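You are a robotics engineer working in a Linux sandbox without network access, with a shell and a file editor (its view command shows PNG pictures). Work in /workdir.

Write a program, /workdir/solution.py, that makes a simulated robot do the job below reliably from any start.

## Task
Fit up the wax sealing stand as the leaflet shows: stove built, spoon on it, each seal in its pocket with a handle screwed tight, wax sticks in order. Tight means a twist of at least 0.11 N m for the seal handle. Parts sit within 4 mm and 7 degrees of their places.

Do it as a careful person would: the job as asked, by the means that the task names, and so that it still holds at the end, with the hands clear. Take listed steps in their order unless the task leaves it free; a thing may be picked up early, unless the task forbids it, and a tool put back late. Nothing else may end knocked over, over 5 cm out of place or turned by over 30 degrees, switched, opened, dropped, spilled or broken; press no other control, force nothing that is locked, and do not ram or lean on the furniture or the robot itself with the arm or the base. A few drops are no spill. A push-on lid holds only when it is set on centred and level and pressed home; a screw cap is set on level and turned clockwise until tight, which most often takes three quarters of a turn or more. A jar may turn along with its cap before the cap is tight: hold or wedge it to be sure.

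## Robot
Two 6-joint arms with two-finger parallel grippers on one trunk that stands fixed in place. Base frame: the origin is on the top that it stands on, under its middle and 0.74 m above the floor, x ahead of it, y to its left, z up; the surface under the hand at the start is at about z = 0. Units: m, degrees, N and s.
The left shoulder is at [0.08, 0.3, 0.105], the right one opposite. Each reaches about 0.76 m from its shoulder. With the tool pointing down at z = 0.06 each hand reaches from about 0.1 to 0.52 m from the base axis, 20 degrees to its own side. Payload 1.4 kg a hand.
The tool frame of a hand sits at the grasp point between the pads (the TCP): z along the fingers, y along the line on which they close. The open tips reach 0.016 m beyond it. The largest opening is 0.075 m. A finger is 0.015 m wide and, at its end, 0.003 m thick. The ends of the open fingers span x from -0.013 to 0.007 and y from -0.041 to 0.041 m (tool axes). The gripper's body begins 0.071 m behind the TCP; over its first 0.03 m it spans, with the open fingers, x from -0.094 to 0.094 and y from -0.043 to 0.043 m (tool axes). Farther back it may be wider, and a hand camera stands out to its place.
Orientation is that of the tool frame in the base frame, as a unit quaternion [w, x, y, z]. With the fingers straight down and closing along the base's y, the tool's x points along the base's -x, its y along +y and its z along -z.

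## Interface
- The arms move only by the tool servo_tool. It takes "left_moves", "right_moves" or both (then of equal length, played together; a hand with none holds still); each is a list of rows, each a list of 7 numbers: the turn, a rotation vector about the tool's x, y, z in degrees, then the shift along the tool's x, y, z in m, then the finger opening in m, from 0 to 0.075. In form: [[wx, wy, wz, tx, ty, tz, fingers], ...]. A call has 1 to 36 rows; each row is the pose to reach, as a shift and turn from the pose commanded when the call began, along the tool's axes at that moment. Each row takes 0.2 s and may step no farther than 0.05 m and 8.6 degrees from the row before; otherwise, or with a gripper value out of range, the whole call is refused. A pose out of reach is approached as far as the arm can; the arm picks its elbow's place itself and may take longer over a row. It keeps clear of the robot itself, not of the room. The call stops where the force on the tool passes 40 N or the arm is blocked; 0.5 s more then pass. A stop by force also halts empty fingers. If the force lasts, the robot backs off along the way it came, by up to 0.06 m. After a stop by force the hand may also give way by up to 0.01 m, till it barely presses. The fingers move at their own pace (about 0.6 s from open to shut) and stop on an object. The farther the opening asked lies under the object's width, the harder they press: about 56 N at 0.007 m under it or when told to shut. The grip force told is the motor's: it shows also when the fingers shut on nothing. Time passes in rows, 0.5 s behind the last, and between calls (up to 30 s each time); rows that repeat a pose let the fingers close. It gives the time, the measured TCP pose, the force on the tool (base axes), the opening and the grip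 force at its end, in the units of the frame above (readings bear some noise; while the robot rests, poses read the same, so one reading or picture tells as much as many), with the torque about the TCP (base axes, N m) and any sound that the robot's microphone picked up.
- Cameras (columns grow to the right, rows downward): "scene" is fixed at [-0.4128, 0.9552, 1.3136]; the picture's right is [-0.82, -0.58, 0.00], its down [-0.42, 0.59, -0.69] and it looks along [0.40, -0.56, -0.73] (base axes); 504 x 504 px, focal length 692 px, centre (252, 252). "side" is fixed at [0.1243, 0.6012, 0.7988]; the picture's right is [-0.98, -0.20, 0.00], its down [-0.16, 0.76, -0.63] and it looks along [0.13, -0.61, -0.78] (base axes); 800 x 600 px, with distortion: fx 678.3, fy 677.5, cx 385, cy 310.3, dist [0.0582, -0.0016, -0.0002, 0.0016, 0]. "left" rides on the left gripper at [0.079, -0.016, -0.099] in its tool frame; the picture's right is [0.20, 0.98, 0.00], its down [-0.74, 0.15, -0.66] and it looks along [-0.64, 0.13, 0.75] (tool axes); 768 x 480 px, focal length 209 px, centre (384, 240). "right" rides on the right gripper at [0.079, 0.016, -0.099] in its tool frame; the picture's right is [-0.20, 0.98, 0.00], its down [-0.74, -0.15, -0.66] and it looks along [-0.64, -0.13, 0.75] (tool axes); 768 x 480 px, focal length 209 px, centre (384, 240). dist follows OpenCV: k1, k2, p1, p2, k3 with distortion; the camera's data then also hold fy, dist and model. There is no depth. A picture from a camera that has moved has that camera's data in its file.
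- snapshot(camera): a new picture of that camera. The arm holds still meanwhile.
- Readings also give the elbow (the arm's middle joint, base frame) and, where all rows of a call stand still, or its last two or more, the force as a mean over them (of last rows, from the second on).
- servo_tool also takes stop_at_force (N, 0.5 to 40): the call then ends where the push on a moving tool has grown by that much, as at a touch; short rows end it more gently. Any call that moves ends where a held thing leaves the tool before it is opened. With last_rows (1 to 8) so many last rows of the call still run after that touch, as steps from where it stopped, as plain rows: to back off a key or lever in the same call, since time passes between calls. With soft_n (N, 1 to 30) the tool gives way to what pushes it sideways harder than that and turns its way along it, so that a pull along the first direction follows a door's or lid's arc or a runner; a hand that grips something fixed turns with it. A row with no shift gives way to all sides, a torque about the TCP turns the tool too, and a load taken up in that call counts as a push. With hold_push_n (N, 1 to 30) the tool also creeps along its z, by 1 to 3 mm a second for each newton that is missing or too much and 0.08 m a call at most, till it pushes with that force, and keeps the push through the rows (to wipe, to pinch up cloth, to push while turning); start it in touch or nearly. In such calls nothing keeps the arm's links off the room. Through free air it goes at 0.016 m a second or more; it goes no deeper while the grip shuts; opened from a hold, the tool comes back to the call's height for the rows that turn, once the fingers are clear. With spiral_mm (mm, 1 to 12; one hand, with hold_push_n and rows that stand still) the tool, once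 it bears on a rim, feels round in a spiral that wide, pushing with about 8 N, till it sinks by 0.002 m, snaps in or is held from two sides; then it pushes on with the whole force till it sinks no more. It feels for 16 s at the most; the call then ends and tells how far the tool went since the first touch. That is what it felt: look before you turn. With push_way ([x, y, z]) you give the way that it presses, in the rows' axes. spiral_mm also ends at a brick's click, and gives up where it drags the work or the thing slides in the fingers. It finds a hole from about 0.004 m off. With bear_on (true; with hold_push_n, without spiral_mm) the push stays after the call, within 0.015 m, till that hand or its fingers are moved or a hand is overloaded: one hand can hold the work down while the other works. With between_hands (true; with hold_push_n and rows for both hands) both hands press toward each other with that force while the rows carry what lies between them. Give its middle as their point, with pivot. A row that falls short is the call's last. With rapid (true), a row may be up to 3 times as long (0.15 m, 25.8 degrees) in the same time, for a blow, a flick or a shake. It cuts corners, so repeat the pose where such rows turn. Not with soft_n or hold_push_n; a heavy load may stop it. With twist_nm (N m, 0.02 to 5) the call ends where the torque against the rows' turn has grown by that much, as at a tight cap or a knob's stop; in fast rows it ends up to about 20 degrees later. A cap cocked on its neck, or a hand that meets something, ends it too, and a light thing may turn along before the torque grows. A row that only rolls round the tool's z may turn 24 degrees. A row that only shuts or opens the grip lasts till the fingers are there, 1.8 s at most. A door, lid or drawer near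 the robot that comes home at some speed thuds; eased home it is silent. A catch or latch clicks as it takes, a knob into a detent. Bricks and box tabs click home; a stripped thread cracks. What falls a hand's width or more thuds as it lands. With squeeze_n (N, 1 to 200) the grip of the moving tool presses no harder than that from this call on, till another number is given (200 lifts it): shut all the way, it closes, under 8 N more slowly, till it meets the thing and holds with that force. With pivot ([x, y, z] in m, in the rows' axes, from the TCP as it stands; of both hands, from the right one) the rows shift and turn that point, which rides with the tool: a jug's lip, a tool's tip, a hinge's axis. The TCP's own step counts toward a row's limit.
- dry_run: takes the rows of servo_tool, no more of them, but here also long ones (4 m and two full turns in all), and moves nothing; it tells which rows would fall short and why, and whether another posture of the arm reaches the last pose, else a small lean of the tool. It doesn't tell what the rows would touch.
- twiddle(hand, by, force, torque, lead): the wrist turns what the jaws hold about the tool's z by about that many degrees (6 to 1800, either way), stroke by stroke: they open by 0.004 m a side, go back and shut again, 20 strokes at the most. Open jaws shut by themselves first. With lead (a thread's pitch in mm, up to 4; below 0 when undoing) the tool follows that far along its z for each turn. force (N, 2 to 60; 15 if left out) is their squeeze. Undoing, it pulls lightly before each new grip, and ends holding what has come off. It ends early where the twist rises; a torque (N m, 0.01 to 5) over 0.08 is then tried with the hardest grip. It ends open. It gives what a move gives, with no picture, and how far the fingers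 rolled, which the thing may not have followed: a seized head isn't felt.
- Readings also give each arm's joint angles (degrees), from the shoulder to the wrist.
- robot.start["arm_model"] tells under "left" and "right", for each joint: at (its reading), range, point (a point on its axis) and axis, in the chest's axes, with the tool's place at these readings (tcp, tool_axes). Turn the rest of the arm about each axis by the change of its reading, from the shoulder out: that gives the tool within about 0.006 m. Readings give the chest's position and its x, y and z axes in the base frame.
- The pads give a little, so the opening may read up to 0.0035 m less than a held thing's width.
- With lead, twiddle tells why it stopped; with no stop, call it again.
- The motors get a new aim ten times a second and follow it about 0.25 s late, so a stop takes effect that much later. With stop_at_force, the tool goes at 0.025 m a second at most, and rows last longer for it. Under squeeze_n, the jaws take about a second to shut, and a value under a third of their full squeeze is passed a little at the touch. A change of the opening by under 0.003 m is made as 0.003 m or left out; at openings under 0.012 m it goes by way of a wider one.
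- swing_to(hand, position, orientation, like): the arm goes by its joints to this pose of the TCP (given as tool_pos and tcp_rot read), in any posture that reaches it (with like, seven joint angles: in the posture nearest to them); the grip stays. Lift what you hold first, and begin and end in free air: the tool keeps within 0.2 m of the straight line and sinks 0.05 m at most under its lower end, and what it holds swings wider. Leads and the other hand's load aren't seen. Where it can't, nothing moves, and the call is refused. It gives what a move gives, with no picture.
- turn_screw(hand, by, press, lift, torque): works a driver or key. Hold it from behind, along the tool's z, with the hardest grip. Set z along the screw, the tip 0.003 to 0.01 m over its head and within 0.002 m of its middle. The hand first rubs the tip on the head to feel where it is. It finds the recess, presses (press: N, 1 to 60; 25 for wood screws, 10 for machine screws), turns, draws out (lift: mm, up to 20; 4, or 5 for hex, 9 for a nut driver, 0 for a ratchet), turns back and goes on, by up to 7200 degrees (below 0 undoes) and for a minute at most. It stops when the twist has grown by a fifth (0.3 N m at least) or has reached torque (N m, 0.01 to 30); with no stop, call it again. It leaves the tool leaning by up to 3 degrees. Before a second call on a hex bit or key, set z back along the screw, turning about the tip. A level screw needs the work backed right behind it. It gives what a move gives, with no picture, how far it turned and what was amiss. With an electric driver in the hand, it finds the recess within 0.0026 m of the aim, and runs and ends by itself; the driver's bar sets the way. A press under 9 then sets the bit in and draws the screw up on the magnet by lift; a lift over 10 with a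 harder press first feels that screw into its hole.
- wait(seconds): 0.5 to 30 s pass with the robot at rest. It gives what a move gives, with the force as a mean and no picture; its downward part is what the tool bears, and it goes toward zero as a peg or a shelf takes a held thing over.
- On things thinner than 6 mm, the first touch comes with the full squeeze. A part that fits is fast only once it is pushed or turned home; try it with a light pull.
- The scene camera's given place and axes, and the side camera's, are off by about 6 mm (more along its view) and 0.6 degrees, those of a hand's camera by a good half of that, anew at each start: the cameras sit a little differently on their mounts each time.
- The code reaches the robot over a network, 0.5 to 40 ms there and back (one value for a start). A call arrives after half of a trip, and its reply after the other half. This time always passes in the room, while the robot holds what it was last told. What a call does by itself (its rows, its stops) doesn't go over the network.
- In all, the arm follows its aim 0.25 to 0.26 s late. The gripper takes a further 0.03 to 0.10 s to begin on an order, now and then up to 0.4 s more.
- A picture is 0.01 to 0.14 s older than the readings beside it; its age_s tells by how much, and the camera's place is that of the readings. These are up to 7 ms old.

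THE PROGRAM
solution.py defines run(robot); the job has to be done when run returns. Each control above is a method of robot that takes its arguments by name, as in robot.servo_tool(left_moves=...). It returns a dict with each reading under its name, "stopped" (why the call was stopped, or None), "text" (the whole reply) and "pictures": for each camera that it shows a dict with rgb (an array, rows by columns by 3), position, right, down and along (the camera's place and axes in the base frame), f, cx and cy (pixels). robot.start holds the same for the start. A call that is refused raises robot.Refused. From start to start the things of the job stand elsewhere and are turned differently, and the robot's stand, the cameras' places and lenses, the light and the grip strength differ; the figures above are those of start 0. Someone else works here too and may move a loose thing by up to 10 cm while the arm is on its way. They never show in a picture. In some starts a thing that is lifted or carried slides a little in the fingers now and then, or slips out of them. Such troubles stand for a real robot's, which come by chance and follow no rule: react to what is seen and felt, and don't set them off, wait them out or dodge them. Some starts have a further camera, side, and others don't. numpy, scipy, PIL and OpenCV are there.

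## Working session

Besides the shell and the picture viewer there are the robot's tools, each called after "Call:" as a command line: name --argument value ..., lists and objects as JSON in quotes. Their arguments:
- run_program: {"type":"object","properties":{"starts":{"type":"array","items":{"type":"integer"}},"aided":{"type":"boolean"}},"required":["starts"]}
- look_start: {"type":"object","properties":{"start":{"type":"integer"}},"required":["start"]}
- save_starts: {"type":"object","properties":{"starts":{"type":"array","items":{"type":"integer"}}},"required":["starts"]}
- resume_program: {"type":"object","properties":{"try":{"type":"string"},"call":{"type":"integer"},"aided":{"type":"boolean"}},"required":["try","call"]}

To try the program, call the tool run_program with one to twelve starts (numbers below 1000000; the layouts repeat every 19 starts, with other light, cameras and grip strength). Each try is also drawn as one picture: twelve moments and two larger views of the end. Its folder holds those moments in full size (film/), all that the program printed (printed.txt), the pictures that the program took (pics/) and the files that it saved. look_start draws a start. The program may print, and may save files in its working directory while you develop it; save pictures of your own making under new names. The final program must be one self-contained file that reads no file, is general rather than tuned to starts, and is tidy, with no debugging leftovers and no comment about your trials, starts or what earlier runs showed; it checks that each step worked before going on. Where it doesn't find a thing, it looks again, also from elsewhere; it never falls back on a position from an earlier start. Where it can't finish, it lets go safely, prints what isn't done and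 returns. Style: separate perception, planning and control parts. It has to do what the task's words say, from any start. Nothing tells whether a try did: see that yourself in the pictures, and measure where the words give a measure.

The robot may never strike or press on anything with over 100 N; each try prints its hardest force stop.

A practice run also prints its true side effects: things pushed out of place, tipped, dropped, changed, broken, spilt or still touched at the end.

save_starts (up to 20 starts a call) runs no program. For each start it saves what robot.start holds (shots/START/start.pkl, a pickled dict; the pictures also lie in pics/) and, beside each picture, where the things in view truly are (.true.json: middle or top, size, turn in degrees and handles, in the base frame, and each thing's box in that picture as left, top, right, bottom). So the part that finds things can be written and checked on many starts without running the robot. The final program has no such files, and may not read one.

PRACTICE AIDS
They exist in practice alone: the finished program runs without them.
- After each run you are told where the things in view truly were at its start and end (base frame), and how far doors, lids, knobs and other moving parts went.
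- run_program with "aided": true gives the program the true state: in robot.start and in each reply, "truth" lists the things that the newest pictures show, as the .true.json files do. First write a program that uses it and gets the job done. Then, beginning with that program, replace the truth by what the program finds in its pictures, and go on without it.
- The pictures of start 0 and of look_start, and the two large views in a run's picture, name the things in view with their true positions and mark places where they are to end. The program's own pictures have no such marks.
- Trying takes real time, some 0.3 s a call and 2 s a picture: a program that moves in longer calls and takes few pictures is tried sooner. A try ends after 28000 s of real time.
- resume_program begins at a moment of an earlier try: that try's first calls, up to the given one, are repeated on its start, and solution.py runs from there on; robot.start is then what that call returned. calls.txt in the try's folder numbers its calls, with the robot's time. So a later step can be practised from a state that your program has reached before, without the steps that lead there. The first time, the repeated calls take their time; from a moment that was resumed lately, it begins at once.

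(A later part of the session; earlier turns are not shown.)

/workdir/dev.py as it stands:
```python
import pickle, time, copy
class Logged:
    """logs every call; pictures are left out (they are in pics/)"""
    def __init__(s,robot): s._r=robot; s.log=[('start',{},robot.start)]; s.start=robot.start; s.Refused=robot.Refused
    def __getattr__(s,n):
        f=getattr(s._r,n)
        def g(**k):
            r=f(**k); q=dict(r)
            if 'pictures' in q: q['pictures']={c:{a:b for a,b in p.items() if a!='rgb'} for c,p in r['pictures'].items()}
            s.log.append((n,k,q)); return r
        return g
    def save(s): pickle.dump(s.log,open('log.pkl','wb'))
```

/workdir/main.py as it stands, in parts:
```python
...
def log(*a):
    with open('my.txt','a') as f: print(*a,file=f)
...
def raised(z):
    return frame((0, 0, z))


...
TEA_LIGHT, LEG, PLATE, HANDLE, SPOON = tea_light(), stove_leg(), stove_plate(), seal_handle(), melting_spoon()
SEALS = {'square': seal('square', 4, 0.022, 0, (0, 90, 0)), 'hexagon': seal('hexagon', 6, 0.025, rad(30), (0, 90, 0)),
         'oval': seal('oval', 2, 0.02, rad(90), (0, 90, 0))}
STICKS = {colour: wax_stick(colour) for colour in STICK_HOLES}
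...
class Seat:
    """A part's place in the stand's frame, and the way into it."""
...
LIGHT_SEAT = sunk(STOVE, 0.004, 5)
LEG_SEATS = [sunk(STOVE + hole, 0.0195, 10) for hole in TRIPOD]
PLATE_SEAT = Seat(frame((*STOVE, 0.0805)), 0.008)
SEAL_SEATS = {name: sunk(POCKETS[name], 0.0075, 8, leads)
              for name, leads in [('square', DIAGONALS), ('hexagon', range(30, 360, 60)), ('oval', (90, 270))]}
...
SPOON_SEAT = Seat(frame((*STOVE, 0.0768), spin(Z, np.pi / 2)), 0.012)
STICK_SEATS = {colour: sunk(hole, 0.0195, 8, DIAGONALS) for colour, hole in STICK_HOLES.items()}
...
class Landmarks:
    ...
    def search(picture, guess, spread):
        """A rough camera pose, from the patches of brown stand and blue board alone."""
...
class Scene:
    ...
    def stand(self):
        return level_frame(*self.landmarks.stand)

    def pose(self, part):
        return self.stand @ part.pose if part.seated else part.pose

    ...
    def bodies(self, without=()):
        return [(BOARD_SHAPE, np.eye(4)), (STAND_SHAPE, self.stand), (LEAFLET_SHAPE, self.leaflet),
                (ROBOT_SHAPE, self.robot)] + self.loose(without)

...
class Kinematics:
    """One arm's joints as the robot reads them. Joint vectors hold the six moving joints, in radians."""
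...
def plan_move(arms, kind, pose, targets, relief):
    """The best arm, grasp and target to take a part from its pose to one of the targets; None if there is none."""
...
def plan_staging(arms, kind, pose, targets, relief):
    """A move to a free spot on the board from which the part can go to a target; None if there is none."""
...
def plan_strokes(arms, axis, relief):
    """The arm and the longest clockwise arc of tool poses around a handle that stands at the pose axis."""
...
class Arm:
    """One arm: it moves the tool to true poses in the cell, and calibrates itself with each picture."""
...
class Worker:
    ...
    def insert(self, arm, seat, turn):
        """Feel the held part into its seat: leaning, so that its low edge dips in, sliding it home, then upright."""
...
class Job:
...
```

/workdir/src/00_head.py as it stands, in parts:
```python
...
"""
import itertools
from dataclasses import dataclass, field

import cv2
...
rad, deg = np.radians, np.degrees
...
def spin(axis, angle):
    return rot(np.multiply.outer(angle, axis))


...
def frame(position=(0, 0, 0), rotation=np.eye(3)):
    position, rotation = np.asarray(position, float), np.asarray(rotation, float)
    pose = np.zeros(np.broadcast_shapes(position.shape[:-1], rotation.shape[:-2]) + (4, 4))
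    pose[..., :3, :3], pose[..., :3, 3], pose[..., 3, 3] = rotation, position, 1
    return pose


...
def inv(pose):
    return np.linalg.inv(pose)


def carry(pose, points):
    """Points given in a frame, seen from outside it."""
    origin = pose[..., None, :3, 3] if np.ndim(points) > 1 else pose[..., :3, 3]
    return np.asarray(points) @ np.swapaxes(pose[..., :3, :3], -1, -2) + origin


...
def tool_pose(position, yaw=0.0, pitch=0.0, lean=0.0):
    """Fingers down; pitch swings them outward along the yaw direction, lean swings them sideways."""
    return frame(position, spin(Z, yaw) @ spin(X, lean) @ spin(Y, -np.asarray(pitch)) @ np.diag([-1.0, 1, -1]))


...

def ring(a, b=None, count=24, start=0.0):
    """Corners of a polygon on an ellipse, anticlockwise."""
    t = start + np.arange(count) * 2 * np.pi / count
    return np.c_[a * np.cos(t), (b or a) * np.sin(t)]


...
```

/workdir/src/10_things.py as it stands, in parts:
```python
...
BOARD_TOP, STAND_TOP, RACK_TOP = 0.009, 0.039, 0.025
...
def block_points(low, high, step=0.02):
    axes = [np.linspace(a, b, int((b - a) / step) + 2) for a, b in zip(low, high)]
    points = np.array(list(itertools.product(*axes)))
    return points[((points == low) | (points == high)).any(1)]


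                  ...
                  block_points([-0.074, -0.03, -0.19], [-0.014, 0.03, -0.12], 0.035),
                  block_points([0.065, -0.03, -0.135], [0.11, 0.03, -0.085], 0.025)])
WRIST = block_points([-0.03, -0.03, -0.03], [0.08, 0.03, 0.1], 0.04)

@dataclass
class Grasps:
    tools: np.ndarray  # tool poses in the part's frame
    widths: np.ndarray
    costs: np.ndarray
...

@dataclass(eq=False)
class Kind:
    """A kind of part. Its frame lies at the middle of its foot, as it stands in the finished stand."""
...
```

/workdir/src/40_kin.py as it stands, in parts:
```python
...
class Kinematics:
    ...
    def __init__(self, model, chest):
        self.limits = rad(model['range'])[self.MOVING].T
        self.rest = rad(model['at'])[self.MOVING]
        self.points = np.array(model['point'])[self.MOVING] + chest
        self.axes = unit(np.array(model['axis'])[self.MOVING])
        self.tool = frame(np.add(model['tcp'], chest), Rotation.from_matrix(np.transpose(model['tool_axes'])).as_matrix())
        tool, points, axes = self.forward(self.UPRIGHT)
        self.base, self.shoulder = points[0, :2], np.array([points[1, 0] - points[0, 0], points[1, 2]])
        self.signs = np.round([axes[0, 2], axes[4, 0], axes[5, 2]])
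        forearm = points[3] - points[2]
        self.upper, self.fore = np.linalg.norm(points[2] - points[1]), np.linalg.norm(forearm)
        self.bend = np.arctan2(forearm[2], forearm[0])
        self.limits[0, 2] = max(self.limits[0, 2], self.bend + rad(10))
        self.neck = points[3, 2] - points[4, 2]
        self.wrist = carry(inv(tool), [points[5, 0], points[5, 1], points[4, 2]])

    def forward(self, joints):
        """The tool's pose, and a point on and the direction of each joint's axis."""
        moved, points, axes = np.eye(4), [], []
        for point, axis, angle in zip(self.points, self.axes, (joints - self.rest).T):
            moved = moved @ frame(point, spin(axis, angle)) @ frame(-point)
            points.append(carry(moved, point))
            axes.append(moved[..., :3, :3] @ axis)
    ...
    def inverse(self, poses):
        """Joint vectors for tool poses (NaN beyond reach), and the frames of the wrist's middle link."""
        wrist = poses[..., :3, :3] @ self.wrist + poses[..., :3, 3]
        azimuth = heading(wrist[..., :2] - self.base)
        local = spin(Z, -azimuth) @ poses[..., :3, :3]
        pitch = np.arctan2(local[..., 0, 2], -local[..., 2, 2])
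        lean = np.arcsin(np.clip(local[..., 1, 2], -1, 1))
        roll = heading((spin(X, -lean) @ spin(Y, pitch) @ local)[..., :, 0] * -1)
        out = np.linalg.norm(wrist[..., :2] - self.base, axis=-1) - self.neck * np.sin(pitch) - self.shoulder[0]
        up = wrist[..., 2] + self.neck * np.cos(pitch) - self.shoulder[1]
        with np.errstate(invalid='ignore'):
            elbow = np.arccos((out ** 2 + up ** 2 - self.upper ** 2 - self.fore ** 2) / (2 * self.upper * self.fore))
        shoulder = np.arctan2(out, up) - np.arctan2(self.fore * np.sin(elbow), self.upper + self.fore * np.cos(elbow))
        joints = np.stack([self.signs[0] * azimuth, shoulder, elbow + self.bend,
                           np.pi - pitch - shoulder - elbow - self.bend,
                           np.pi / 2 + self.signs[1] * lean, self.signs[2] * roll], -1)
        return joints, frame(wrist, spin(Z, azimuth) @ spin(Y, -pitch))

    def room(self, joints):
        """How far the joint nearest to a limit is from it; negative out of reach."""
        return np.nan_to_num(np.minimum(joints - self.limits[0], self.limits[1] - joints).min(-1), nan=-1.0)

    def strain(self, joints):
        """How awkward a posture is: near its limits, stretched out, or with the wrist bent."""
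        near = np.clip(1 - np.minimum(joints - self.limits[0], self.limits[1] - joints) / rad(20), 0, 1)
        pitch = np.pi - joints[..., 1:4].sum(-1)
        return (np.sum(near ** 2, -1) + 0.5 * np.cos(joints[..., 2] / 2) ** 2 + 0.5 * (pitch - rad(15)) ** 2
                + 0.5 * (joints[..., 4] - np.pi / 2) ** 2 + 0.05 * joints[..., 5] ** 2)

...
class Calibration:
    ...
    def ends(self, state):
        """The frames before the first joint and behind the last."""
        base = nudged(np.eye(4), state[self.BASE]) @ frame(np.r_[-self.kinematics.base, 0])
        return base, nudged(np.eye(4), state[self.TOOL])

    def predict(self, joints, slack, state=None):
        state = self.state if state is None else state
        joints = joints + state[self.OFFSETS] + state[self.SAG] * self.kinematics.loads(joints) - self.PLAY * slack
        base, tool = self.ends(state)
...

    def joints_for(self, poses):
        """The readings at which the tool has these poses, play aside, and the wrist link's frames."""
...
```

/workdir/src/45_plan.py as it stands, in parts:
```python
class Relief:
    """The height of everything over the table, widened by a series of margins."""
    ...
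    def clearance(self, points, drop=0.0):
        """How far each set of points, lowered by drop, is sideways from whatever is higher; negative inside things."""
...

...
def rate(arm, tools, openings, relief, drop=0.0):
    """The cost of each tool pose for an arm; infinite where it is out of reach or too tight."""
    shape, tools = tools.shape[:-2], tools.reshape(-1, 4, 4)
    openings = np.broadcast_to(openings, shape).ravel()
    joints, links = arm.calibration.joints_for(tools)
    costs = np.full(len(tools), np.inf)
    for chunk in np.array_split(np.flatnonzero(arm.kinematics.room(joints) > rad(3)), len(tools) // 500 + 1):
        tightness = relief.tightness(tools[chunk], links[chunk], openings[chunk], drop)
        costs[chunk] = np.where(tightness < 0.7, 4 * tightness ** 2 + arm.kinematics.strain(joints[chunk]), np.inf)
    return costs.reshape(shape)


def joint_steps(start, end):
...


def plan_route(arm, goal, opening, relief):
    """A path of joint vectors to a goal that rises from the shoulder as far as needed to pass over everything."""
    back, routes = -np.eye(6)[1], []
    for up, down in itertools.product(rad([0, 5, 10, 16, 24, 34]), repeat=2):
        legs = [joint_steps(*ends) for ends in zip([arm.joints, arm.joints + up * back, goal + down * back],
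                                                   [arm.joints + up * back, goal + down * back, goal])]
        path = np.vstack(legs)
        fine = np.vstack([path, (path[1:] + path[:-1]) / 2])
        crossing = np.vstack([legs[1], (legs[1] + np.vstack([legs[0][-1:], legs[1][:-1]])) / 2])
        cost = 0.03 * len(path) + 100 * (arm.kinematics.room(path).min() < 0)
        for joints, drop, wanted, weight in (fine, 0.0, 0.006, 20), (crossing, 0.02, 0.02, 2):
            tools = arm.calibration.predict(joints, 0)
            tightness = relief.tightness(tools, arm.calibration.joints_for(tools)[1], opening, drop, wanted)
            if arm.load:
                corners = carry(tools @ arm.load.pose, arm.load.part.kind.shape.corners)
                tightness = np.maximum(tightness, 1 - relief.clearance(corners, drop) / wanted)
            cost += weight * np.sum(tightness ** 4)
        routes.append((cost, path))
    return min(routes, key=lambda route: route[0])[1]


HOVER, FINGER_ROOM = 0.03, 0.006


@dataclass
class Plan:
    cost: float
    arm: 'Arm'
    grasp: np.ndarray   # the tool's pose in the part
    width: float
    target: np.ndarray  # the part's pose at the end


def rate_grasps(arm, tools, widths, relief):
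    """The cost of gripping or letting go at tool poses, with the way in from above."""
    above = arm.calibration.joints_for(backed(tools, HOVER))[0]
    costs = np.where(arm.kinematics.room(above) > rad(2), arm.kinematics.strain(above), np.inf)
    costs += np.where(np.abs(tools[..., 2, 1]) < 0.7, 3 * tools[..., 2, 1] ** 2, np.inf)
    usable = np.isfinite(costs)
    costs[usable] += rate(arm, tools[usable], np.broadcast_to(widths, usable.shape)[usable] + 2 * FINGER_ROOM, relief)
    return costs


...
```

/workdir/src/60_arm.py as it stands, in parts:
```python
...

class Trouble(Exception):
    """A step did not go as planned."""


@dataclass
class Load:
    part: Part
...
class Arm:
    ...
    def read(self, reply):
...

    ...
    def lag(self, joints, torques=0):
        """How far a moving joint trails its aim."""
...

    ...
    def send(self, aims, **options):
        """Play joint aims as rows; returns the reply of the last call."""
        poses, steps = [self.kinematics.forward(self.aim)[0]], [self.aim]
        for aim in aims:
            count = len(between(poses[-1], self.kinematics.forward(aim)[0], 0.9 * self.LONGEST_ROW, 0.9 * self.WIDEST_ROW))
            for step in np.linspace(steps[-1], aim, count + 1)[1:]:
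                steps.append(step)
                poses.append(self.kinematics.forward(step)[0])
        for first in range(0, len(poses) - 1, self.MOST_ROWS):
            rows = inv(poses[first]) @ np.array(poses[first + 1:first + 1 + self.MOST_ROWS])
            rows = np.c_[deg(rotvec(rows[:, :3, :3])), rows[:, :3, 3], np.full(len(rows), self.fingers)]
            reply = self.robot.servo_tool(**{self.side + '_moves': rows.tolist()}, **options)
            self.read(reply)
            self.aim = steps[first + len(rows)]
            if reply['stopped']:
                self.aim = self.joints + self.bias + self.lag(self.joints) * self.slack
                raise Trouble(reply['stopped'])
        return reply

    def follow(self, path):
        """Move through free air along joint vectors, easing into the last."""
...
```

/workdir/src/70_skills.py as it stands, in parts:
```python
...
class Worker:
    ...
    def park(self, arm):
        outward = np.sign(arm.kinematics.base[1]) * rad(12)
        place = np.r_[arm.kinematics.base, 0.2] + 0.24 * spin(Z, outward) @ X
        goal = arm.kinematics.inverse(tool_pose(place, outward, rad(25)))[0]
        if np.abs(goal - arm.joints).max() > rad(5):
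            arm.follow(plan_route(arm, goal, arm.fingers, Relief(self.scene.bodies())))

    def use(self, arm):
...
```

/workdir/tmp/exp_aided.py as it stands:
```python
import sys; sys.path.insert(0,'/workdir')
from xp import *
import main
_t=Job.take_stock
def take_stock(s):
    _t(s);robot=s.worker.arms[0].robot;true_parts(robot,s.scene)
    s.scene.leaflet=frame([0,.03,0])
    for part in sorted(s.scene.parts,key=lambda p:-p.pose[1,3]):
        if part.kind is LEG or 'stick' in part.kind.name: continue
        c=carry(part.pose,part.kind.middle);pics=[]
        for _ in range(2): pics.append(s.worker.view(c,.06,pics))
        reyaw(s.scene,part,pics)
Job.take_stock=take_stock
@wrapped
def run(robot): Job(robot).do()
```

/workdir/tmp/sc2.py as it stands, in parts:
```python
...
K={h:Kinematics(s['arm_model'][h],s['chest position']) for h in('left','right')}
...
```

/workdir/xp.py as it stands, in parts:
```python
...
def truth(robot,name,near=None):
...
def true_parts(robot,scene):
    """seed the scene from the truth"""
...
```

```bash
cd /workdir; python - <<'E'
import re
def sub(f,a,b,n=1):
    s=open(f).read();assert s.count(a)>=1,(f,a);open(f,'w').write(s.replace(a,b,n))
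sub('src/00_head.py','''def ring(a,''','''def off_line(points, start, end):
    """How far points are from the line between two ends."""
    way = end - start
    shares = np.sum((points - start) * way, -1, keepdims=True) / np.sum(way * way, -1, keepdims=True)
    return np.linalg.norm(points - start - shares.clip(0, 1) * way, axis=-1)


def ring(a,''')
sub('src/10_things.py','''block_points([0.065, -0.03, -0.135], [0.11, 0.03, -0.085], 0.025)])''','''block_points([0.068, -0.03, -0.128], [0.105, 0.03, -0.088], 0.025)])''')
sub('src/10_things.py','''

@dataclass
class Grasps:''','''# Balls (x, y, z, radius) that the robot keeps clear of its own body: the camera, the gripper's body, the fingers.
HAND_BALLS = np.array([(0.088, 0, -0.107, 0.03)] + [(x, y, -0.08, 0.03) for x in (-0.085, -0.04, 0.005) for y in (-0.045, 0, 0.045)]
                      + [(x, side * y, z, 0.005) for side in (-1, 1)
                         for x, y, z in [(0.005, 0.04, 0.012), (0.008, 0.05, -0.03), (-0.03, 0.045, -0.02)]])


@dataclass
class Grasps:''')
sub('src/40_kin.py','''        self.wrist = carry(inv(tool), [points[5, 0], points[5, 1], points[4, 2]])
''','''        self.wrist = carry(inv(tool), [points[5, 0], points[5, 1], points[4, 2]])
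        outward = np.sign(self.base[1]) * rad(15)
        self.parked = self.inverse(tool_pose(np.r_[self.base, 0.2] + 0.23 * spin(Z, outward) @ X, outward, rad(25)))[0]
        tool, points, _ = self.forward(self.parked)
        other = np.vstack([points[1:4], tool[:3, 3]]) * [1, -1, 1]
        self.posts = [(0 * Z, 0.06 * Z, 0.055), (0 * Z, Z, 0.04), *zip(other, other[1:], (0.05, 0.05, 0.08))]
        self.refused = np.zeros((0, 6))
''')
sub('src/40_kin.py','''        with np.errstate(invalid='ignore'):
            elbow = np.arccos((out ** 2 + up ** 2 - self.upper ** 2 - self.fore ** 2) / (2 * self.upper * self.fore))
        shoulder = np.arctan2(out, up) - np.arctan2(self.fore * np.sin(elbow), self.upper + self.fore * np.cos(elbow))
        joints = np.stack([self.signs[0] * azimuth, shoulder, elbow + self.bend,
                           np.pi - pitch - shoulder - elbow - self.bend,
                           np.pi / 2 + self.signs[1] * lean, self.signs[2] * roll], -1)
        return joints, frame(wrist, spin(Z, azimuth) @ spin(Y, -pitch))
''','''        shoulder, elbow = self.folded(out, up)
        joints = np.stack([self.signs[0] * azimuth, shoulder, elbow, np.pi - pitch - shoulder - elbow,
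                           np.pi / 2 + self.signs[1] * lean, self.signs[2] * roll], -1)
        return joints, frame(wrist, spin(Z, azimuth) @ spin(Y, -pitch))

    def folded(self, out, up):
        """The shoulder and elbow angles that bring the forearm's end so far out and up from the shoulder."""
        with np.errstate(invalid='ignore'):
            elbow = np.arccos((out ** 2 + up ** 2 - self.upper ** 2 - self.fore ** 2) / (2 * self.upper * self.fore))
        shoulder = np.arctan2(out, up) - np.arctan2(self.fore * np.sin(elbow), self.upper + self.fore * np.cos(elbow))
        return shoulder, elbow + self.bend

    def lifted(self, joints, rise, pull):
        """The posture with the wrist higher and nearer, and with the hand pitched alike as far as it can be."""
        angles = np.array([joints[1], joints[1] + joints[2] - self.bend])
        out, up = np.array([np.sin(angles), np.cos(angles)]) @ [self.upper, self.fore] + [-pull, rise]
        longest = max(0.97 * (self.upper + self.fore), np.hypot(out + pull, up - rise))
        shoulder, elbow = self.folded(min(out, np.sqrt(longest ** 2 - up ** 2)), up)
        wrist = min(joints[1:4].sum() - shoulder - elbow, max(joints[3], self.limits[1, 3] - rad(4)))
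        return np.r_[joints[0], shoulder, elbow, wrist, joints[4:]]
''')
sub('src/40_kin.py','''    def strain(self, joints):
        """How awkward a posture is: near its limits, stretched out, or with the wrist bent."""
''','''    def elbow_room(self, joints):
        """How far the arm keeps off its own base and upper arm, the mast and the other, parked arm."""
        tools, points, _ = self.forward(joints)
        hand, radii = carry(tools, HAND_BALLS[:, :3]), HAND_BALLS[:, 3]
        own = [(np.r_[self.base, 0], np.r_[self.base, 0.07], 0.062), (points[1, ..., None, :], points[2, ..., None, :], 0.042)]
        rooms = [(off_line(hand, start, end) - radius - radii).min(-1) for start, end, radius in own + self.posts]
        forearm = np.linspace(points[2], points[3], 5)
        return np.min(rooms + [off_line(forearm, start, end).min(0) - radius - 0.035 for start, end, radius in self.posts], 0)

    def crowding(self, joints):
        """The cost of coming near the robot's own body, or near postures that the robot has refused."""
        distances = np.linalg.norm((joints[..., None, :] - self.refused) / rad([8, 8, 4, 8, 8, 20]), axis=-1)
        return 1.5 * np.clip(1 - self.elbow_room(joints) / 0.025, 0, None) ** 2 + 5 * np.exp(-distances ** 2).sum(-1)

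    def strain(self, joints):
        """How awkward a posture is: near its limits, crowded, stretched out, or with the wrist bent."""
''')
sub('src/40_kin.py','''+ 0.05 * joints[..., 5] ** 2)''','''+ 0.05 * joints[..., 5] ** 2 + self.crowding(joints))''')
sub('src/45_plan.py','''        costs[chunk] = np.where(tightness < 0.7, 4 * tightness ** 2 + arm.kinematics.strain(joints[chunk]), np.inf)
''','''        strain = arm.kinematics.strain(joints[chunk])
        costs[chunk] = np.where((tightness < 0.7) & (strain < 4), 4 * tightness ** 2 + strain, np.inf)
''')
s=open('src/45_plan.py').read();a=s.index('def plan_route');b=s.index('HOVER, FINGER_ROOM')
s=s[:a]+'''def plan_route(arm, goal, opening, relief):
    """A path of joint vectors to a goal: up, across and down, high enough to pass over everything."""
    kinematics = arm.kinematics

    def cost(start, end, crossing):
        joints = np.linspace(start, end, 2 * len(joint_steps(start, end)) + 1)
        if kinematics.room(joints).min() < min(0, kinematics.room(arm.joints)):
            return np.inf
        tools = arm.calibration.predict(joints, 0)
        links, total = arm.calibration.joints_for(tools)[1], 0.015 * len(joints) + 0.3 * kinematics.crowding(joints).sum()
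        corners = carry(tools @ arm.load.pose, arm.load.part.kind.shape.corners) if arm.load else carry(tools, [0.016 * Z])
        for drop, wanted, weight in [(0.0, 0.006, 20), (0.02, 0.02, 2)][:1 + crossing]:
            tightness = relief.tightness(tools, links, opening, drop, wanted)
            total += weight * np.sum(np.maximum(tightness, 1 - relief.clearance(corners, drop) / wanted) ** 4)
        far = np.linalg.norm(tools[0, :2, 3] - tools[-1, :2, 3]) > 0.03
        return total + crossing * far * 100 * np.clip(STAND_TOP + 0.01 - corners[..., 2].min(-1), 0, None).sum()

    lifts = [(0, 0)] + [(rise, pull * rise) for rise in (0.025, 0.05, 0.09, 0.14) for pull in (0, 0.6)]
    ups, downs = ([(cost(end, top, False), top) for top in (kinematics.lifted(end, *lift) for lift in lifts)
                   if np.isfinite(top).all()] for end in (arm.joints, goal))
    best, path = np.inf, None
    for (rising, up), (sinking, down) in sorted(itertools.product(ups, downs), key=lambda pair: pair[0][0] + pair[1][0]):
        total = rising + sinking + cost(up, down, True) if rising + sinking < best else np.inf
        if total < best:
            best, path = total, np.vstack([joint_steps(arm.joints, up), joint_steps(up, down), joint_steps(down, goal)])
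    if path is None:
        raise Trouble('there is no free way for the arm')
    if best > 8: log('   route cost %.1f' % best)
    return path


'''+s[b:]
open('src/45_plan.py','w').write(s)
sub('src/45_plan.py','''    costs = np.where(arm.kinematics.room(above) > rad(2), arm.kinematics.strain(above), np.inf)
    costs += np.where(np.abs(tools[..., 2, 1]) < 0.7, 3 * tools[..., 2, 1] ** 2, np.inf)
    usable = np.isfinite(costs)
    costs[usable] += rate(arm, tools[usable], np.broadcast_to(widths, usable.shape)[usable] + 2 * FINGER_ROOM, relief)
''','''    usable = (arm.kinematics.room(above) > rad(2)) & (np.abs(tools[..., 2, 1]) < 0.7)
    costs = np.where(usable, 3 * tools[..., 2, 1] ** 2, np.inf)
    costs[usable] += rate(arm, tools[usable], np.broadcast_to(widths, usable.shape)[usable] + 2 * FINGER_ROOM, relief)
    costs[np.isfinite(costs)] += arm.kinematics.strain(above[np.isfinite(costs)])
''')
sub('src/60_arm.py','''class Trouble(Exception):
    """A step did not go as planned."""


''','')
sub('src/10_things.py','''@dataclass(eq=False)
class Part:''','''class Trouble(Exception):
    """A step did not go as planned."""


@dataclass(eq=False)
class Part:''')
sub('src/60_arm.py','''            reply = self.robot.servo_tool(**{self.side + '_moves': rows.tolist()}, **options)
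            self.read(reply)
            self.aim = steps[first + len(rows)]
            if reply['stopped']:
                self.aim = self.joints + self.bias + self.lag(self.joints) * self.slack
                raise Trouble(reply['stopped'])
        return reply
''','''            moves, postures = {self.side + '_moves': rows.tolist()}, np.array(steps[first + 1:first + 1 + len(rows)])
            self.rehearse(moves, postures)
            reply = self.robot.servo_tool(**moves, **options)
            self.read(reply)
            self.aim = postures[-1]
            if reply['stopped'] or 'out of reach' in reply['text']:
                self.aim = self.joints + self.bias + (0 if reply['stopped'] else self.lag(self.joints) * self.slack)
                raise Trouble(reply['stopped'] or 'the arm fell short of a pose')
        return reply

    def rehearse(self, moves, postures):
        """Ask the robot beforehand about rows that come near its body or a joint's end."""
        if self.kinematics.elbow_room(postures).min() < 0.04 or self.kinematics.room(postures).min() < rad(2):
            short = re.search(r'fall short: row (\\d+)', self.robot.dry_run(**moves)['text'])
            if short:
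                self.kinematics.refused = np.vstack([self.kinematics.refused, postures[int(short[1]) - 1]])
                log('  refused', deg(self.kinematics.refused[-1]), self.kinematics.elbow_room(self.kinematics.refused[-1]))
                raise Trouble('the robot would be in its own way')
''')
sub('src/00_head.py','import itertools\n','import itertools\nimport re\n')
sub('src/70_skills.py','''        outward = np.sign(arm.kinematics.base[1]) * rad(12)
        place = np.r_[arm.kinematics.base, 0.2] + 0.24 * spin(Z, outward) @ X
        goal = arm.kinematics.inverse(tool_pose(place, outward, rad(25)))[0]
        if np.abs(goal - arm.joints).max() > rad(5):
            arm.follow(plan_route(arm, goal, arm.fingers, Relief(self.scene.bodies())))
''','''        if np.abs(arm.kinematics.parked - arm.joints).max() > rad(5):
            arm.follow(plan_route(arm, arm.kinematics.parked, arm.fingers, Relief(self.scene.bodies())))
''')
E
./build.sh; cat > tmp/sc3.py <<'E'
exec(open('tmp/sc2.py').read().split('def seg')[0])
y=np.array([d[3] for d in D]);m=np.array([K[h].elbow_room(q) for h,q,_,_ in D])*1e3
print(np.sort(m[y==1])[::-1][:12].round(),np.percentile(m[y==1],[10,50,90]));print(np.percentile(m[y==0],[1,10,25,50]));print(deg(K['left'].parked),K['left'].elbow_room(K['left'].parked))
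E
OMP_NUM_THREADS=1 python tmp/sc3.py
```

```text
[30. 15. 15. 14.  8.  6.  4.  3.  3.  2.  2.  2.] [-48.329 -12.211   0.757]
[-59.804 -30.164  -8.578   8.141]
[-14.993 -19.9   104.416  70.484  90.003   0.006] 0.060597815602671135
```

```bash
cd /workdir; cat tools_cam.py | head -40; cat > tmp/offplan.py <<'E'
import sys,pickle,time,json,glob
sys.path.insert(0,'/workdir')
from xp import *
import main
main.log=lambda *a:print(*a)
class R: pass
def make(i):
    r=R();r.start=pickle.load(open(f'/workdir/shots/{i}/start.pkl','rb'))
    import tools_cam
    T=tools_cam.truth(i);T=list(T.values()) if isinstance(T,dict) else T
    r.log=[('s',{},{'truth':T})];job=Job(r);true_parts(r,job.scene)
    S=np.array([t['centre'] for t in T if t['name']=='sealing stand'][0])
    for a in job.worker.arms: a.calibration.state[:2]=a.kinematics.base-S[:2];a.joints=a.kinematics.parked
    job.scene.robot=frame([-S[0],-S[1],0])
    L=[t for t in T if 'leaflet' in t['name']]
    job.scene.leaflet=frame([0,L[0]['centre'][1]-S[1],0])
    return job
if __name__=='__main__':
  for i in map(int,sys.argv[1:]):
    job=make(i);sc=job.scene;t0=time.time();out=[]
    steps=[(TEA_LIGHT,LIGHT_SEAT)]+[(LEG,s) for s in sorted(LEG_SEATS,key=lambda s:-s.pose[0,3])]+[(PLATE,PLATE_SEAT)]+[(SEALS[n],s) for n,s in SEAL_SEATS.items()]+[(HANDLE,Seat(s.pose@raised(.022),.005,-rad(8))) for s in SEAL_SEATS.values()]+[(SPOON,SPOON_SEAT)]+[(STICKS[c],s) for c,s in STICK_SEATS.items()]
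    for kind,seat in steps:
        parts=[p for p in sc.parts if p.kind is kind and not p.seated]
        if not parts: out.append(kind.name[:5]+':none');continue
        txt=kind.name[:6]+':'
        for _ in range(3):
            opts=[]
            for p in parts:
                tg,rl=sc.stand@seat.pose@kind.symmetry,Relief(sc.bodies([p]));opts.append((p,tg,rl,plan_move(job.worker.arms,kind,p.pose,tg,rl)))
            d=[(p,pl) for p,_,_,pl in opts if pl]
            if d:
                p,pl=min(d,key=lambda o:o[1].cost);txt+='%s%.1f'%(pl.arm.side[0],pl.cost);p.pose,p.seated=pl.target,True;break
            for p,tg,rl,_ in opts:
                pl=plan_staging(job.worker.arms,kind,p.pose,tg,rl)
                if pl: txt+='S%s%.1f>'%(pl.arm.side[0],pl.cost);p.pose=pl.target;break
            else: txt+='FAIL';break
        if kind is HANDLE and p.seated:
            a,arc=plan_strokes(job.worker.arms,p.pose,Relief(sc.bodies([p])));txt+='/%s%d'%(a.side[0],len(arc)) if a else '/NONE'
        out.append(txt)
    print(i,' '.join(out),'%.0fs'%(time.time()-t0),flush=True)
E
(OMP_NUM_THREADS=1 python tmp/offplan.py 0 1 2 3 4 5 6 7 8 9 > tmp/o1.txt 2>&1 &  OMP_NUM_THREADS=1 python tmp/offplan.py 10 11 12 13 14 15 16 17 18 > tmp/o2.txt 2>&1; wait); cat tmp/o1.txt tmp/o2.txt
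```

```text
import numpy as np, cv2, json, pickle
def project(cam, P):
    P=np.atleast_2d(np.asarray(P,float))
    d=P-np.array(cam['position'])
    x=d@np.array(cam['right']); y=d@np.array(cam['down']); z=d@np.array(cam['along'])
    x=x/z;y=y/z
    if 'dist' in cam and cam['dist'] is not None:
        k1,k2,p1,p2,k3=cam['dist']; r2=x*x+y*y
        k=1+k1*r2+k2*r2**2+k3*r2**3
        x,y=x*k+2*p1*x*y+p2*(r2+2*x*x), y*k+p1*(r2+2*y*y)+2*p2*x*y
    return np.stack([cam['f']*x+cam['cx'], cam.get('fy',cam['f'])*y+cam['cy']],-1)
def ortho(cam, img, o, ex, ey, w, h):
    u,v=np.meshgrid(np.arange(w),np.arange(h))
    P=np.array(o)+u[...,None]*np.array(ex)+v[...,None]*np.array(ey)
    q=project(cam,P.reshape(-1,3)).reshape(h,w,2).astype(np.float32)
    return cv2.remap(img,q[...,0]-0.5,q[...,1]-0.5,cv2.INTER_CUBIC)
def truth(i):
    import glob
    T={}
    for f in glob.glob(f'/workdir/shots/{i}/pics/*.true.json'):
        for t in json.load(open(f))['things']:
            T[(t['name'],tuple(t['centre']))]=t
    return [T[k] for k in sorted(T)]
Traceback (most recent call last):
  File "/workdir/tmp/offplan.py", line 20, in <module>
    job=make(i);sc=job.scene;t0=time.time();out=[]
  File "/workdir/tmp/offplan.py", line 16, in make
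    job.scene.leaflet=frame([0,L[0]['centre'][1]-S[1],0])
                               ~^^^
IndexError: list index out of range
Traceback (most recent call last):
  File "/workdir/tmp/offplan.py", line 20, in <module>
    job=make(i);sc=job.scene;t0=time.time();out=[]
  File "/workdir/tmp/offplan.py", line 16, in make
    job.scene.leaflet=frame([0,L[0]['centre'][1]-S[1],0])
                               ~^^^
IndexError: list index out of range
```

```bash
cd /workdir; python -c "
import tools_cam
for t in tools_cam.truth(0): print({k:v for k,v in t.items() if k!='box'})
" | cut -c1-170 | awk 'NR%2==0' | head -20
```

```text
{'name': 'melting spoon', 'centre': [0.125, -0.116, 0.011], 'size': [0.119, 0.034, 0.018], 'yaw': -111.0, 'tilt': 2, 'foot_top_z': [-0.001, 0.023]}
{'name': 'seal handle', 'centre': [0.265, -0.371, 0.02], 'size': [0.026, 0.026, 0.071], 'yaw': -54.0, 'tilt': 84, 'foot_top_z': [0.0, 0.041]}
{'name': 'seal handle', 'centre': [0.47, -0.294, 0.016], 'size': [0.026, 0.026, 0.071], 'yaw': -48.0, 'tilt': 97, 'foot_top_z': [-0.004, 0.035]}
{'name': 'sealing wax stick', 'centre': [0.327, 0.255, 0.054], 'size': [0.011, 0.011, 0.09], 'yaw': -90.0, 'tilt': 0, 'foot_top_z': [0.009, 0.099]}
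{'name': 'sealing wax stick', 'centre': [0.417, 0.255, 0.054], 'size': [0.011, 0.011, 0.09], 'yaw': -90.0, 'tilt': 0, 'foot_top_z': [0.009, 0.099]}
{'name': 'stove leg', 'centre': [0.327, 0.19, 0.044], 'size': [0.008, 0.008, 0.069], 'yaw': -90.0, 'tilt': 0, 'foot_top_z': [0.009, 0.078]}
{'name': 'stove leg', 'centre': [0.417, 0.19, 0.044], 'size': [0.008, 0.008, 0.069], 'yaw': -90.0, 'tilt': 0, 'foot_top_z': [0.009, 0.078]}
{'name': 'tea light', 'centre': [0.249, 0.32, 0.016], 'size': [0.038, 0.038, 0.014], 'yaw': -78.0, 'tilt': 0, 'foot_top_z': [0.009, 0.024]}
```

```bash
cd /workdir; sed -i '/L=\[t for t/d; s/job.scene.leaflet=.*/job.scene.leaflet=frame([0,-.02,0])/' tmp/offplan.py
(OMP_NUM_THREADS=1 python tmp/offplan.py 0 1 2 3 4 5 6 7 8 9 > tmp/o1.txt 2>&1 &  OMP_NUM_THREADS=1 python tmp/offplan.py 10 11 12 13 14 15 16 17 18 > tmp/o2.txt 2>&1; wait); cat tmp/o1.txt tmp/o2.txt
```

```text
0 tea li:l0.8 stove :l0.8 stove :l0.9 stove :l0.9 stove :l1.1 square:r0.8 hexago:r0.8 oval s:r0.9 seal h:r2.0/r21 seal h:r2.4/r21 seal h:Sr1.3>r1.3/r21 meltin:Sl1.5>l1.0 red wa:l0.8 green :l1.0 blue w:l0.9 4s
1 tea li:l0.8 stove :l0.9 stove :l1.0 stove :l0.9 stove :l0.9 square:r1.5 hexago:r1.2 oval s:r1.0 seal h:r1.7/l19 seal h:r1.9/r21 seal h:r1.9/r21 meltin:l1.1 red wa:l0.9 green :l1.0 blue w:l0.9 2s
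2 tea li:l0.8 stove :l0.9 stove :l1.0 stove :l0.9 stove :r1.3 square:r1.5 hexago:r0.9 oval s:r1.2 seal h:r1.9/r19 seal h:r2.3/r21 seal h:r2.2/r21 meltin:l1.7 red wa:l0.9 green :l1.0 blue w:l0.9 2s
3 tea li:l0.9 stove :l1.1 stove :l1.2 stove :l1.2 stove :r1.0 square:r1.1 hexago:r0.9 oval s:r1.0 seal h:r1.9/r21 seal h:r2.1/r21 seal h:r2.1/r21 meltin:r1.3 red wa:l1.1 green :l1.3 blue w:l1.2 1s
4 tea li:l0.8 stove :l0.9 stove :l1.0 stove :l0.9 stove :l0.9 square:r1.1 hexago:r1.1 oval s:r1.2 seal h:r1.6/l19 seal h:r1.8/r21 seal h:r1.8/r21 meltin:l1.8 red wa:l0.9 green :l1.0 blue w:l0.9 2s
5 tea li:l1.1 stove :l1.1 stove :l1.2 stove :l1.2 stove :r1.0 square:r0.9 hexago:r1.0 oval s:r1.1 seal h:r1.6/r21 seal h:r2.4/r21 seal h:r3.0/r21 meltin:l3.6 red wa:l1.1 green :l1.3 blue w:l1.2 1s
6 tea li:r0.7 stove :l0.9 stove :l1.0 stove :l1.0 stove :r1.0 square:r1.1 hexago:r0.8 oval s:r0.8 seal h:r1.5/r21 seal h:r1.9/r21 seal h:r1.7/r21 meltin:l2.0 red wa:l1.0 green :l1.1 blue w:l1.0 2s
7 tea li:l0.8 stove :l0.9 stove :l0.9 stove :l0.9 stove :r1.1 square:r1.5 hexago:r1.0 oval s:r1.0 seal h:r2.2/l19 seal h:r2.3/r21 seal h:r2.5/r21 meltin:l2.2 red wa:l0.9 green :l1.0 blue w:l0.9 1s
8 tea li:l0.8 stove :l0.9 stove :l0.9 stove :l0.9 stove :l0.9 square:r1.1 hexago:r0.8 oval s:r1.3 seal h:r2.9/r19 seal h:r3.2/r21 seal h:Sr1.1>r1.4/r21 meltin:l3.6 red wa:l0.9 green :l1.0 blue w:l0.9 3s
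9 tea li:r3.6 stove :l0.8 stove :l0.9 stove :l0.9 stove :l1.1 square:r1.0 hexago:r0.8 oval s:r0.8 seal h:r1.5/r21 seal h:r2.1/r21 seal h:r2.0/r21 meltin:r1.7 red wa:l0.8 green :l1.0 blue w:l0.9 2s
10 tea li:l0.8 stove :l1.0 stove :l1.1 stove :l1.1 stove :r1.2 square:r1.0 hexago:r0.9 oval s:r1.0 seal h:r2.0/r21 seal h:Sr1.8>r1.4/r21 seal h:r3.4/r21 meltin:FAIL red wa:l1.0 green :l1.1 blue w:l1.1 4s
11 tea li:l0.8 stove :l1.0 stove :l1.1 stove :l1.1 stove :r1.1 square:r1.0 hexago:r0.9 oval s:r0.9 seal h:r2.8/r21 seal h:r2.6/r21 seal h:r2.0/r21 meltin:l1.2 red wa:l1.0 green :l1.1 blue w:l1.1 1s
12 tea li:r0.8 stove :l1.1 stove :r1.1 stove :l1.2 stove :l8.4 square:r1.1 hexago:r0.8 oval s:r0.7 seal h:r1.9/r21 seal h:r2.2/r21 seal h:r2.6/r21 meltin:l1.6 red wa:l1.1 green :l1.2 blue w:l1.2 2s
Traceback (most recent call last):
  File "/workdir/tmp/offplan.py", line 19, in <module>
    job=make(i);sc=job.scene;t0=time.time();out=[]
  File "/workdir/tmp/offplan.py", line 11, in make
    r.log=[('s',{},{'truth':T})];job=Job(r);true_parts(r,job.scene)
                                            ~~~~~~~~~~^^^^^^^^^^^^^
  File "/workdir/xp.py", line 45, in true_parts
    S=np.array([t['centre'] for t in T.values() if t['name']=='sealing stand'][0])*[1,1,0]
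               ~~~~~~~~~~~~~~~~~~~~~~~~~~~~~~~~~~~~~~~~~~~~~~~~~~~~~~~~~~~~~~~^^^
IndexError: list index out of range
```

```bash
cd /workdir; python -c "
import tools_cam
for i in range(19):
  T=tools_cam.truth(i)
  print(i,[(t['name'][:8],t['centre'],t['yaw'],t['tilt']) for t in T if t['name'] in ('tea light','melting spoon','stove plate','sealing stand')],len(T))
" | tr -d "'" | cut -c1-230
```

```text
0 [(melting , [0.125, -0.116, 0.011], -111.0, 2), (sealing , [0.357, -0.01, 0.051], -90.0, 0), (stove pl, [0.158, 0.071, 0.013], -123.0, 0), (tea ligh, [0.249, 0.32, 0.016], -78.0, 0)] 16
1 [(melting , [0.286, 0.18, 0.016], 105.0, 4), (sealing , [0.407, 0.04, 0.051], -90.0, 0), (stove pl, [0.169, 0.055, 0.011], -57.0, 10), (tea ligh, [0.244, 0.298, 0.016], 16.0, 0)] 16
2 [(melting , [0.199, 0.233, 0.015], 65.0, 5), (sealing , [0.407, 0.04, 0.051], -90.0, 0), (stove pl, [0.271, -0.162, 0.013], -65.0, 0), (tea ligh, [0.281, 0.291, 0.016], -112.0, 0)] 16
3 [(melting , [0.26, -0.118, 0.016], 91.0, 4), (sealing , [0.407, -0.06, 0.051], -90.0, 0), (stove pl, [0.192, -0.142, 0.013], 26.0, 0), (tea ligh, [0.183, 0.124, 0.016], -130.0, 0)] 16
4 [(melting , [0.261, 0.18, 0.016], 12.0, 4), (sealing , [0.407, 0.04, 0.051], -90.0, 0), (stove pl, [0.231, 0.074, 0.013], -179.0, 0), (tea ligh, [0.232, 0.371, 0.016], -154.0, 0)] 16
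5 [(melting , [0.226, 0.116, 0.015], 1.0, 4), (sealing , [0.407, -0.06, 0.051], -90.0, 0), (stove pl, [0.19, -0.011, 0.013], 125.0, 0), (tea ligh, [0.21, 0.222, 0.016], 115.0, 0)] 16
6 [(melting , [0.191, 0.07, 0.016], -162.0, 4), (sealing , [0.357, -0.06, 0.051], -90.0, 0), (stove pl, [0.145, -0.109, 0.013], 63.0, 0), (tea ligh, [0.23, -0.067, 0.016], -52.0, 0)] 16
7 [(melting , [0.192, 0.06, 0.016], -95.0, 4), (sealing , [0.407, 0.04, 0.051], -90.0, 0), (stove pl, [0.205, -0.102, 0.013], -29.0, 0), (tea ligh, [0.224, 0.243, 0.016], 91.0, 0)] 16
8 [(melting , [0.181, -0.072, 0.012], -72.0, 10), (sealing , [0.407, 0.04, 0.051], -90.0, 0), (stove pl, [0.199, 0.059, 0.013], -166.0, 0), (tea ligh, [0.217, 0.158, 0.016], 147.0, 0)] 16
9 [(melting , [0.185, -0.062, 0.016], -2.0, 4), (sealing , [0.357, -0.01, 0.051], -90.0, 0), (stove pl, [0.118, 0.109, 0.009], -122.0, 16), (tea ligh, [0.147, 0.243, 0.016], -114.0, 0)] 16
10 [(melting , [0.186, 0.163, 0.013], 42.0, 39), (sealing , [0.407, -0.01, 0.051], -90.0, 0), (stove pl, [0.169, -0.06, 0.01], 143.0, 14), (tea ligh, [0.3, 0.31, 0.016], 28.0, 0)] 16
11 [(melting , [0.17, 0.091, 0.011], 135.0, 3), (sealing , [0.407, -0.01, 0.051], -90.0, 0), (stove pl, [0.257, -0.31, 0.013], 133.0, 0), (tea ligh, [0.289, 0.201, 0.016], -69.0, 0)] 16
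12 [(melting , [0.17, 0.17, 0.016], 65.0, 4), (sealing , [0.357, -0.11, 0.051], -90.0, 0), (stove pl, [0.123, 0.011, 0.011], -161.0, 15), (tea ligh, [0.23, 0.063, 0.016], 25.0, 0)] 16
13 [(melting , [0.209, -0.028, 0.016], 167.0, 4), (stove pl, [0.235, -0.193, 0.013], -126.0, 0), (tea ligh, [0.161, 0.051, 0.016], 42.0, 0)] 16
14 [(melting , [0.173, -0.123, 0.007], -94.0, 20), (sealing , [0.407, -0.06, 0.051], -90.0, 0), (stove pl, [0.245, -0.291, 0.013], -123.0, 0), (tea ligh, [0.176, 0.056, 0.014], 31.0, 25)] 16
15 [(melting , [0.24, 0.002, 0.016], 161.0, 4), (sealing , [0.407, -0.06, 0.051], -90.0, 0), (stove pl, [0.261, -0.386, 0.013], -177.0, 0), (tea ligh, [0.207, 0.138, 0.016], -79.0, 0)] 16
16 [(melting , [0.213, 0.028, 0.016], 44.0, 4), (sealing , [0.357, -0.01, 0.051], -90.0, 0), (stove pl, [0.247, -0.251, 0.013], -41.0, 0), (tea ligh, [0.246, 0.29, 0.016], -81.0, 0)] 16
17 [(melting , [0.233, 0.147, 0.016], 113.0, 4), (sealing , [0.357, -0.01, 0.051], -90.0, 0), (stove pl, [0.206, 0.029, 0.013], -35.0, 0), (tea ligh, [0.146, 0.167, 0.016], -29.0, 0)] 16
18 [(melting , [0.191, 0.244, 0.012], -167.0, 23), (sealing , [0.407, 0.04, 0.051], -90.0, 0), (stove pl, [0.282, 0.004, 0.013], -77.0, 0), (tea ligh, [0.184, 0.077, 0.016], 176.0, 0)] 16
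```

```bash
cd /workdir; cp tmp/exp_aided.py solution.py
```

```text
(no output)
```

Call:
run_program --starts '[0]' --aided true

```text
start 0: the program ran to its end; ended at 1386 s after 737 calls; force stops 0; side effects: none; picture: runs/015_start0/film.png
truly, at the start (base frame, m): tea light middle [0.249, 0.32, 0.016], turned -78.0 degrees; stove leg middle [0.327, 0.19, 0.044], turned -90.0 degrees; stove leg middle [0.372, 0.19, 0.044], turned -90.0 degrees; stove leg middle [0.417, 0.19, 0.044], turned -90.0 degrees; stove plate middle [0.158, 0.071, 0.013], turned -123.0 degrees; melting spoon middle [0.125, -0.116, 0.011], turned -111.0 degrees; square seal middle [0.294, -0.182, 0.023], turned 8.0 degrees; hexagon seal middle [0.448, -0.206, 0.023], turned 130.0 degrees; oval seal middle [0.285, -0.228, 0.023], turned 86.0 degrees; sealing wax stick middle [0.372, 0.255, 0.054], turned -90.0 degrees; sealing wax stick middle [0.417, 0.255, 0.054], turned -90.0 degrees; sealing wax stick middle [0.327, 0.255, 0.054], turned -90.0 degrees; seal handle middle [0.424, -0.344, 0.02], turned 30.0 degrees; seal handle middle [0.47, -0.294, 0.016], turned -48.0 degrees; seal handle middle [0.265, -0.371, 0.02], turned -54.0 degrees; sealing stand middle [0.357, -0.01, 0.051], turned -90.0 degrees
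truly, at the end (base frame, m): tea light middle [0.381, 0.03, 0.04], turned -155.0 degrees; stove leg middle [0.404, 0.044, 0.054], turned -105.0 degrees; stove leg middle [0.381, 0.004, 0.054], turned -120.0 degrees; stove leg middle [0.358, 0.044, 0.054], turned -118.0 degrees; stove plate middle [0.381, 0.024, 0.085], turned -90.0 degrees; melting spoon middle [0.38, 0.074, 0.088], turned -89.0 degrees; square seal middle [0.392, -0.049, 0.045], turned -2.0 degrees; hexagon seal middle [0.393, -0.115, 0.045], turned 147.0 degrees; oval seal middle [0.324, -0.082, 0.045], turned 87.0 degrees; sealing wax stick middle [0.312, 0.103, 0.064], turned -92.0 degrees; sealing wax stick middle [0.312, 0.063, 0.064], turned -90.0 degrees; sealing wax stick middle [0.312, 0.023, 0.064], turned -89.0 degrees; seal handle middle [0.393, -0.115, 0.085], turned 165.0 degrees; seal handle middle [0.324, -0.082, 0.085], turned -139.0 degrees; seal handle middle [0.392, -0.049, 0.085], turned -178.0 degrees; sealing stand middle [0.356, -0.009, 0.051], turned -90.0 degrees
```

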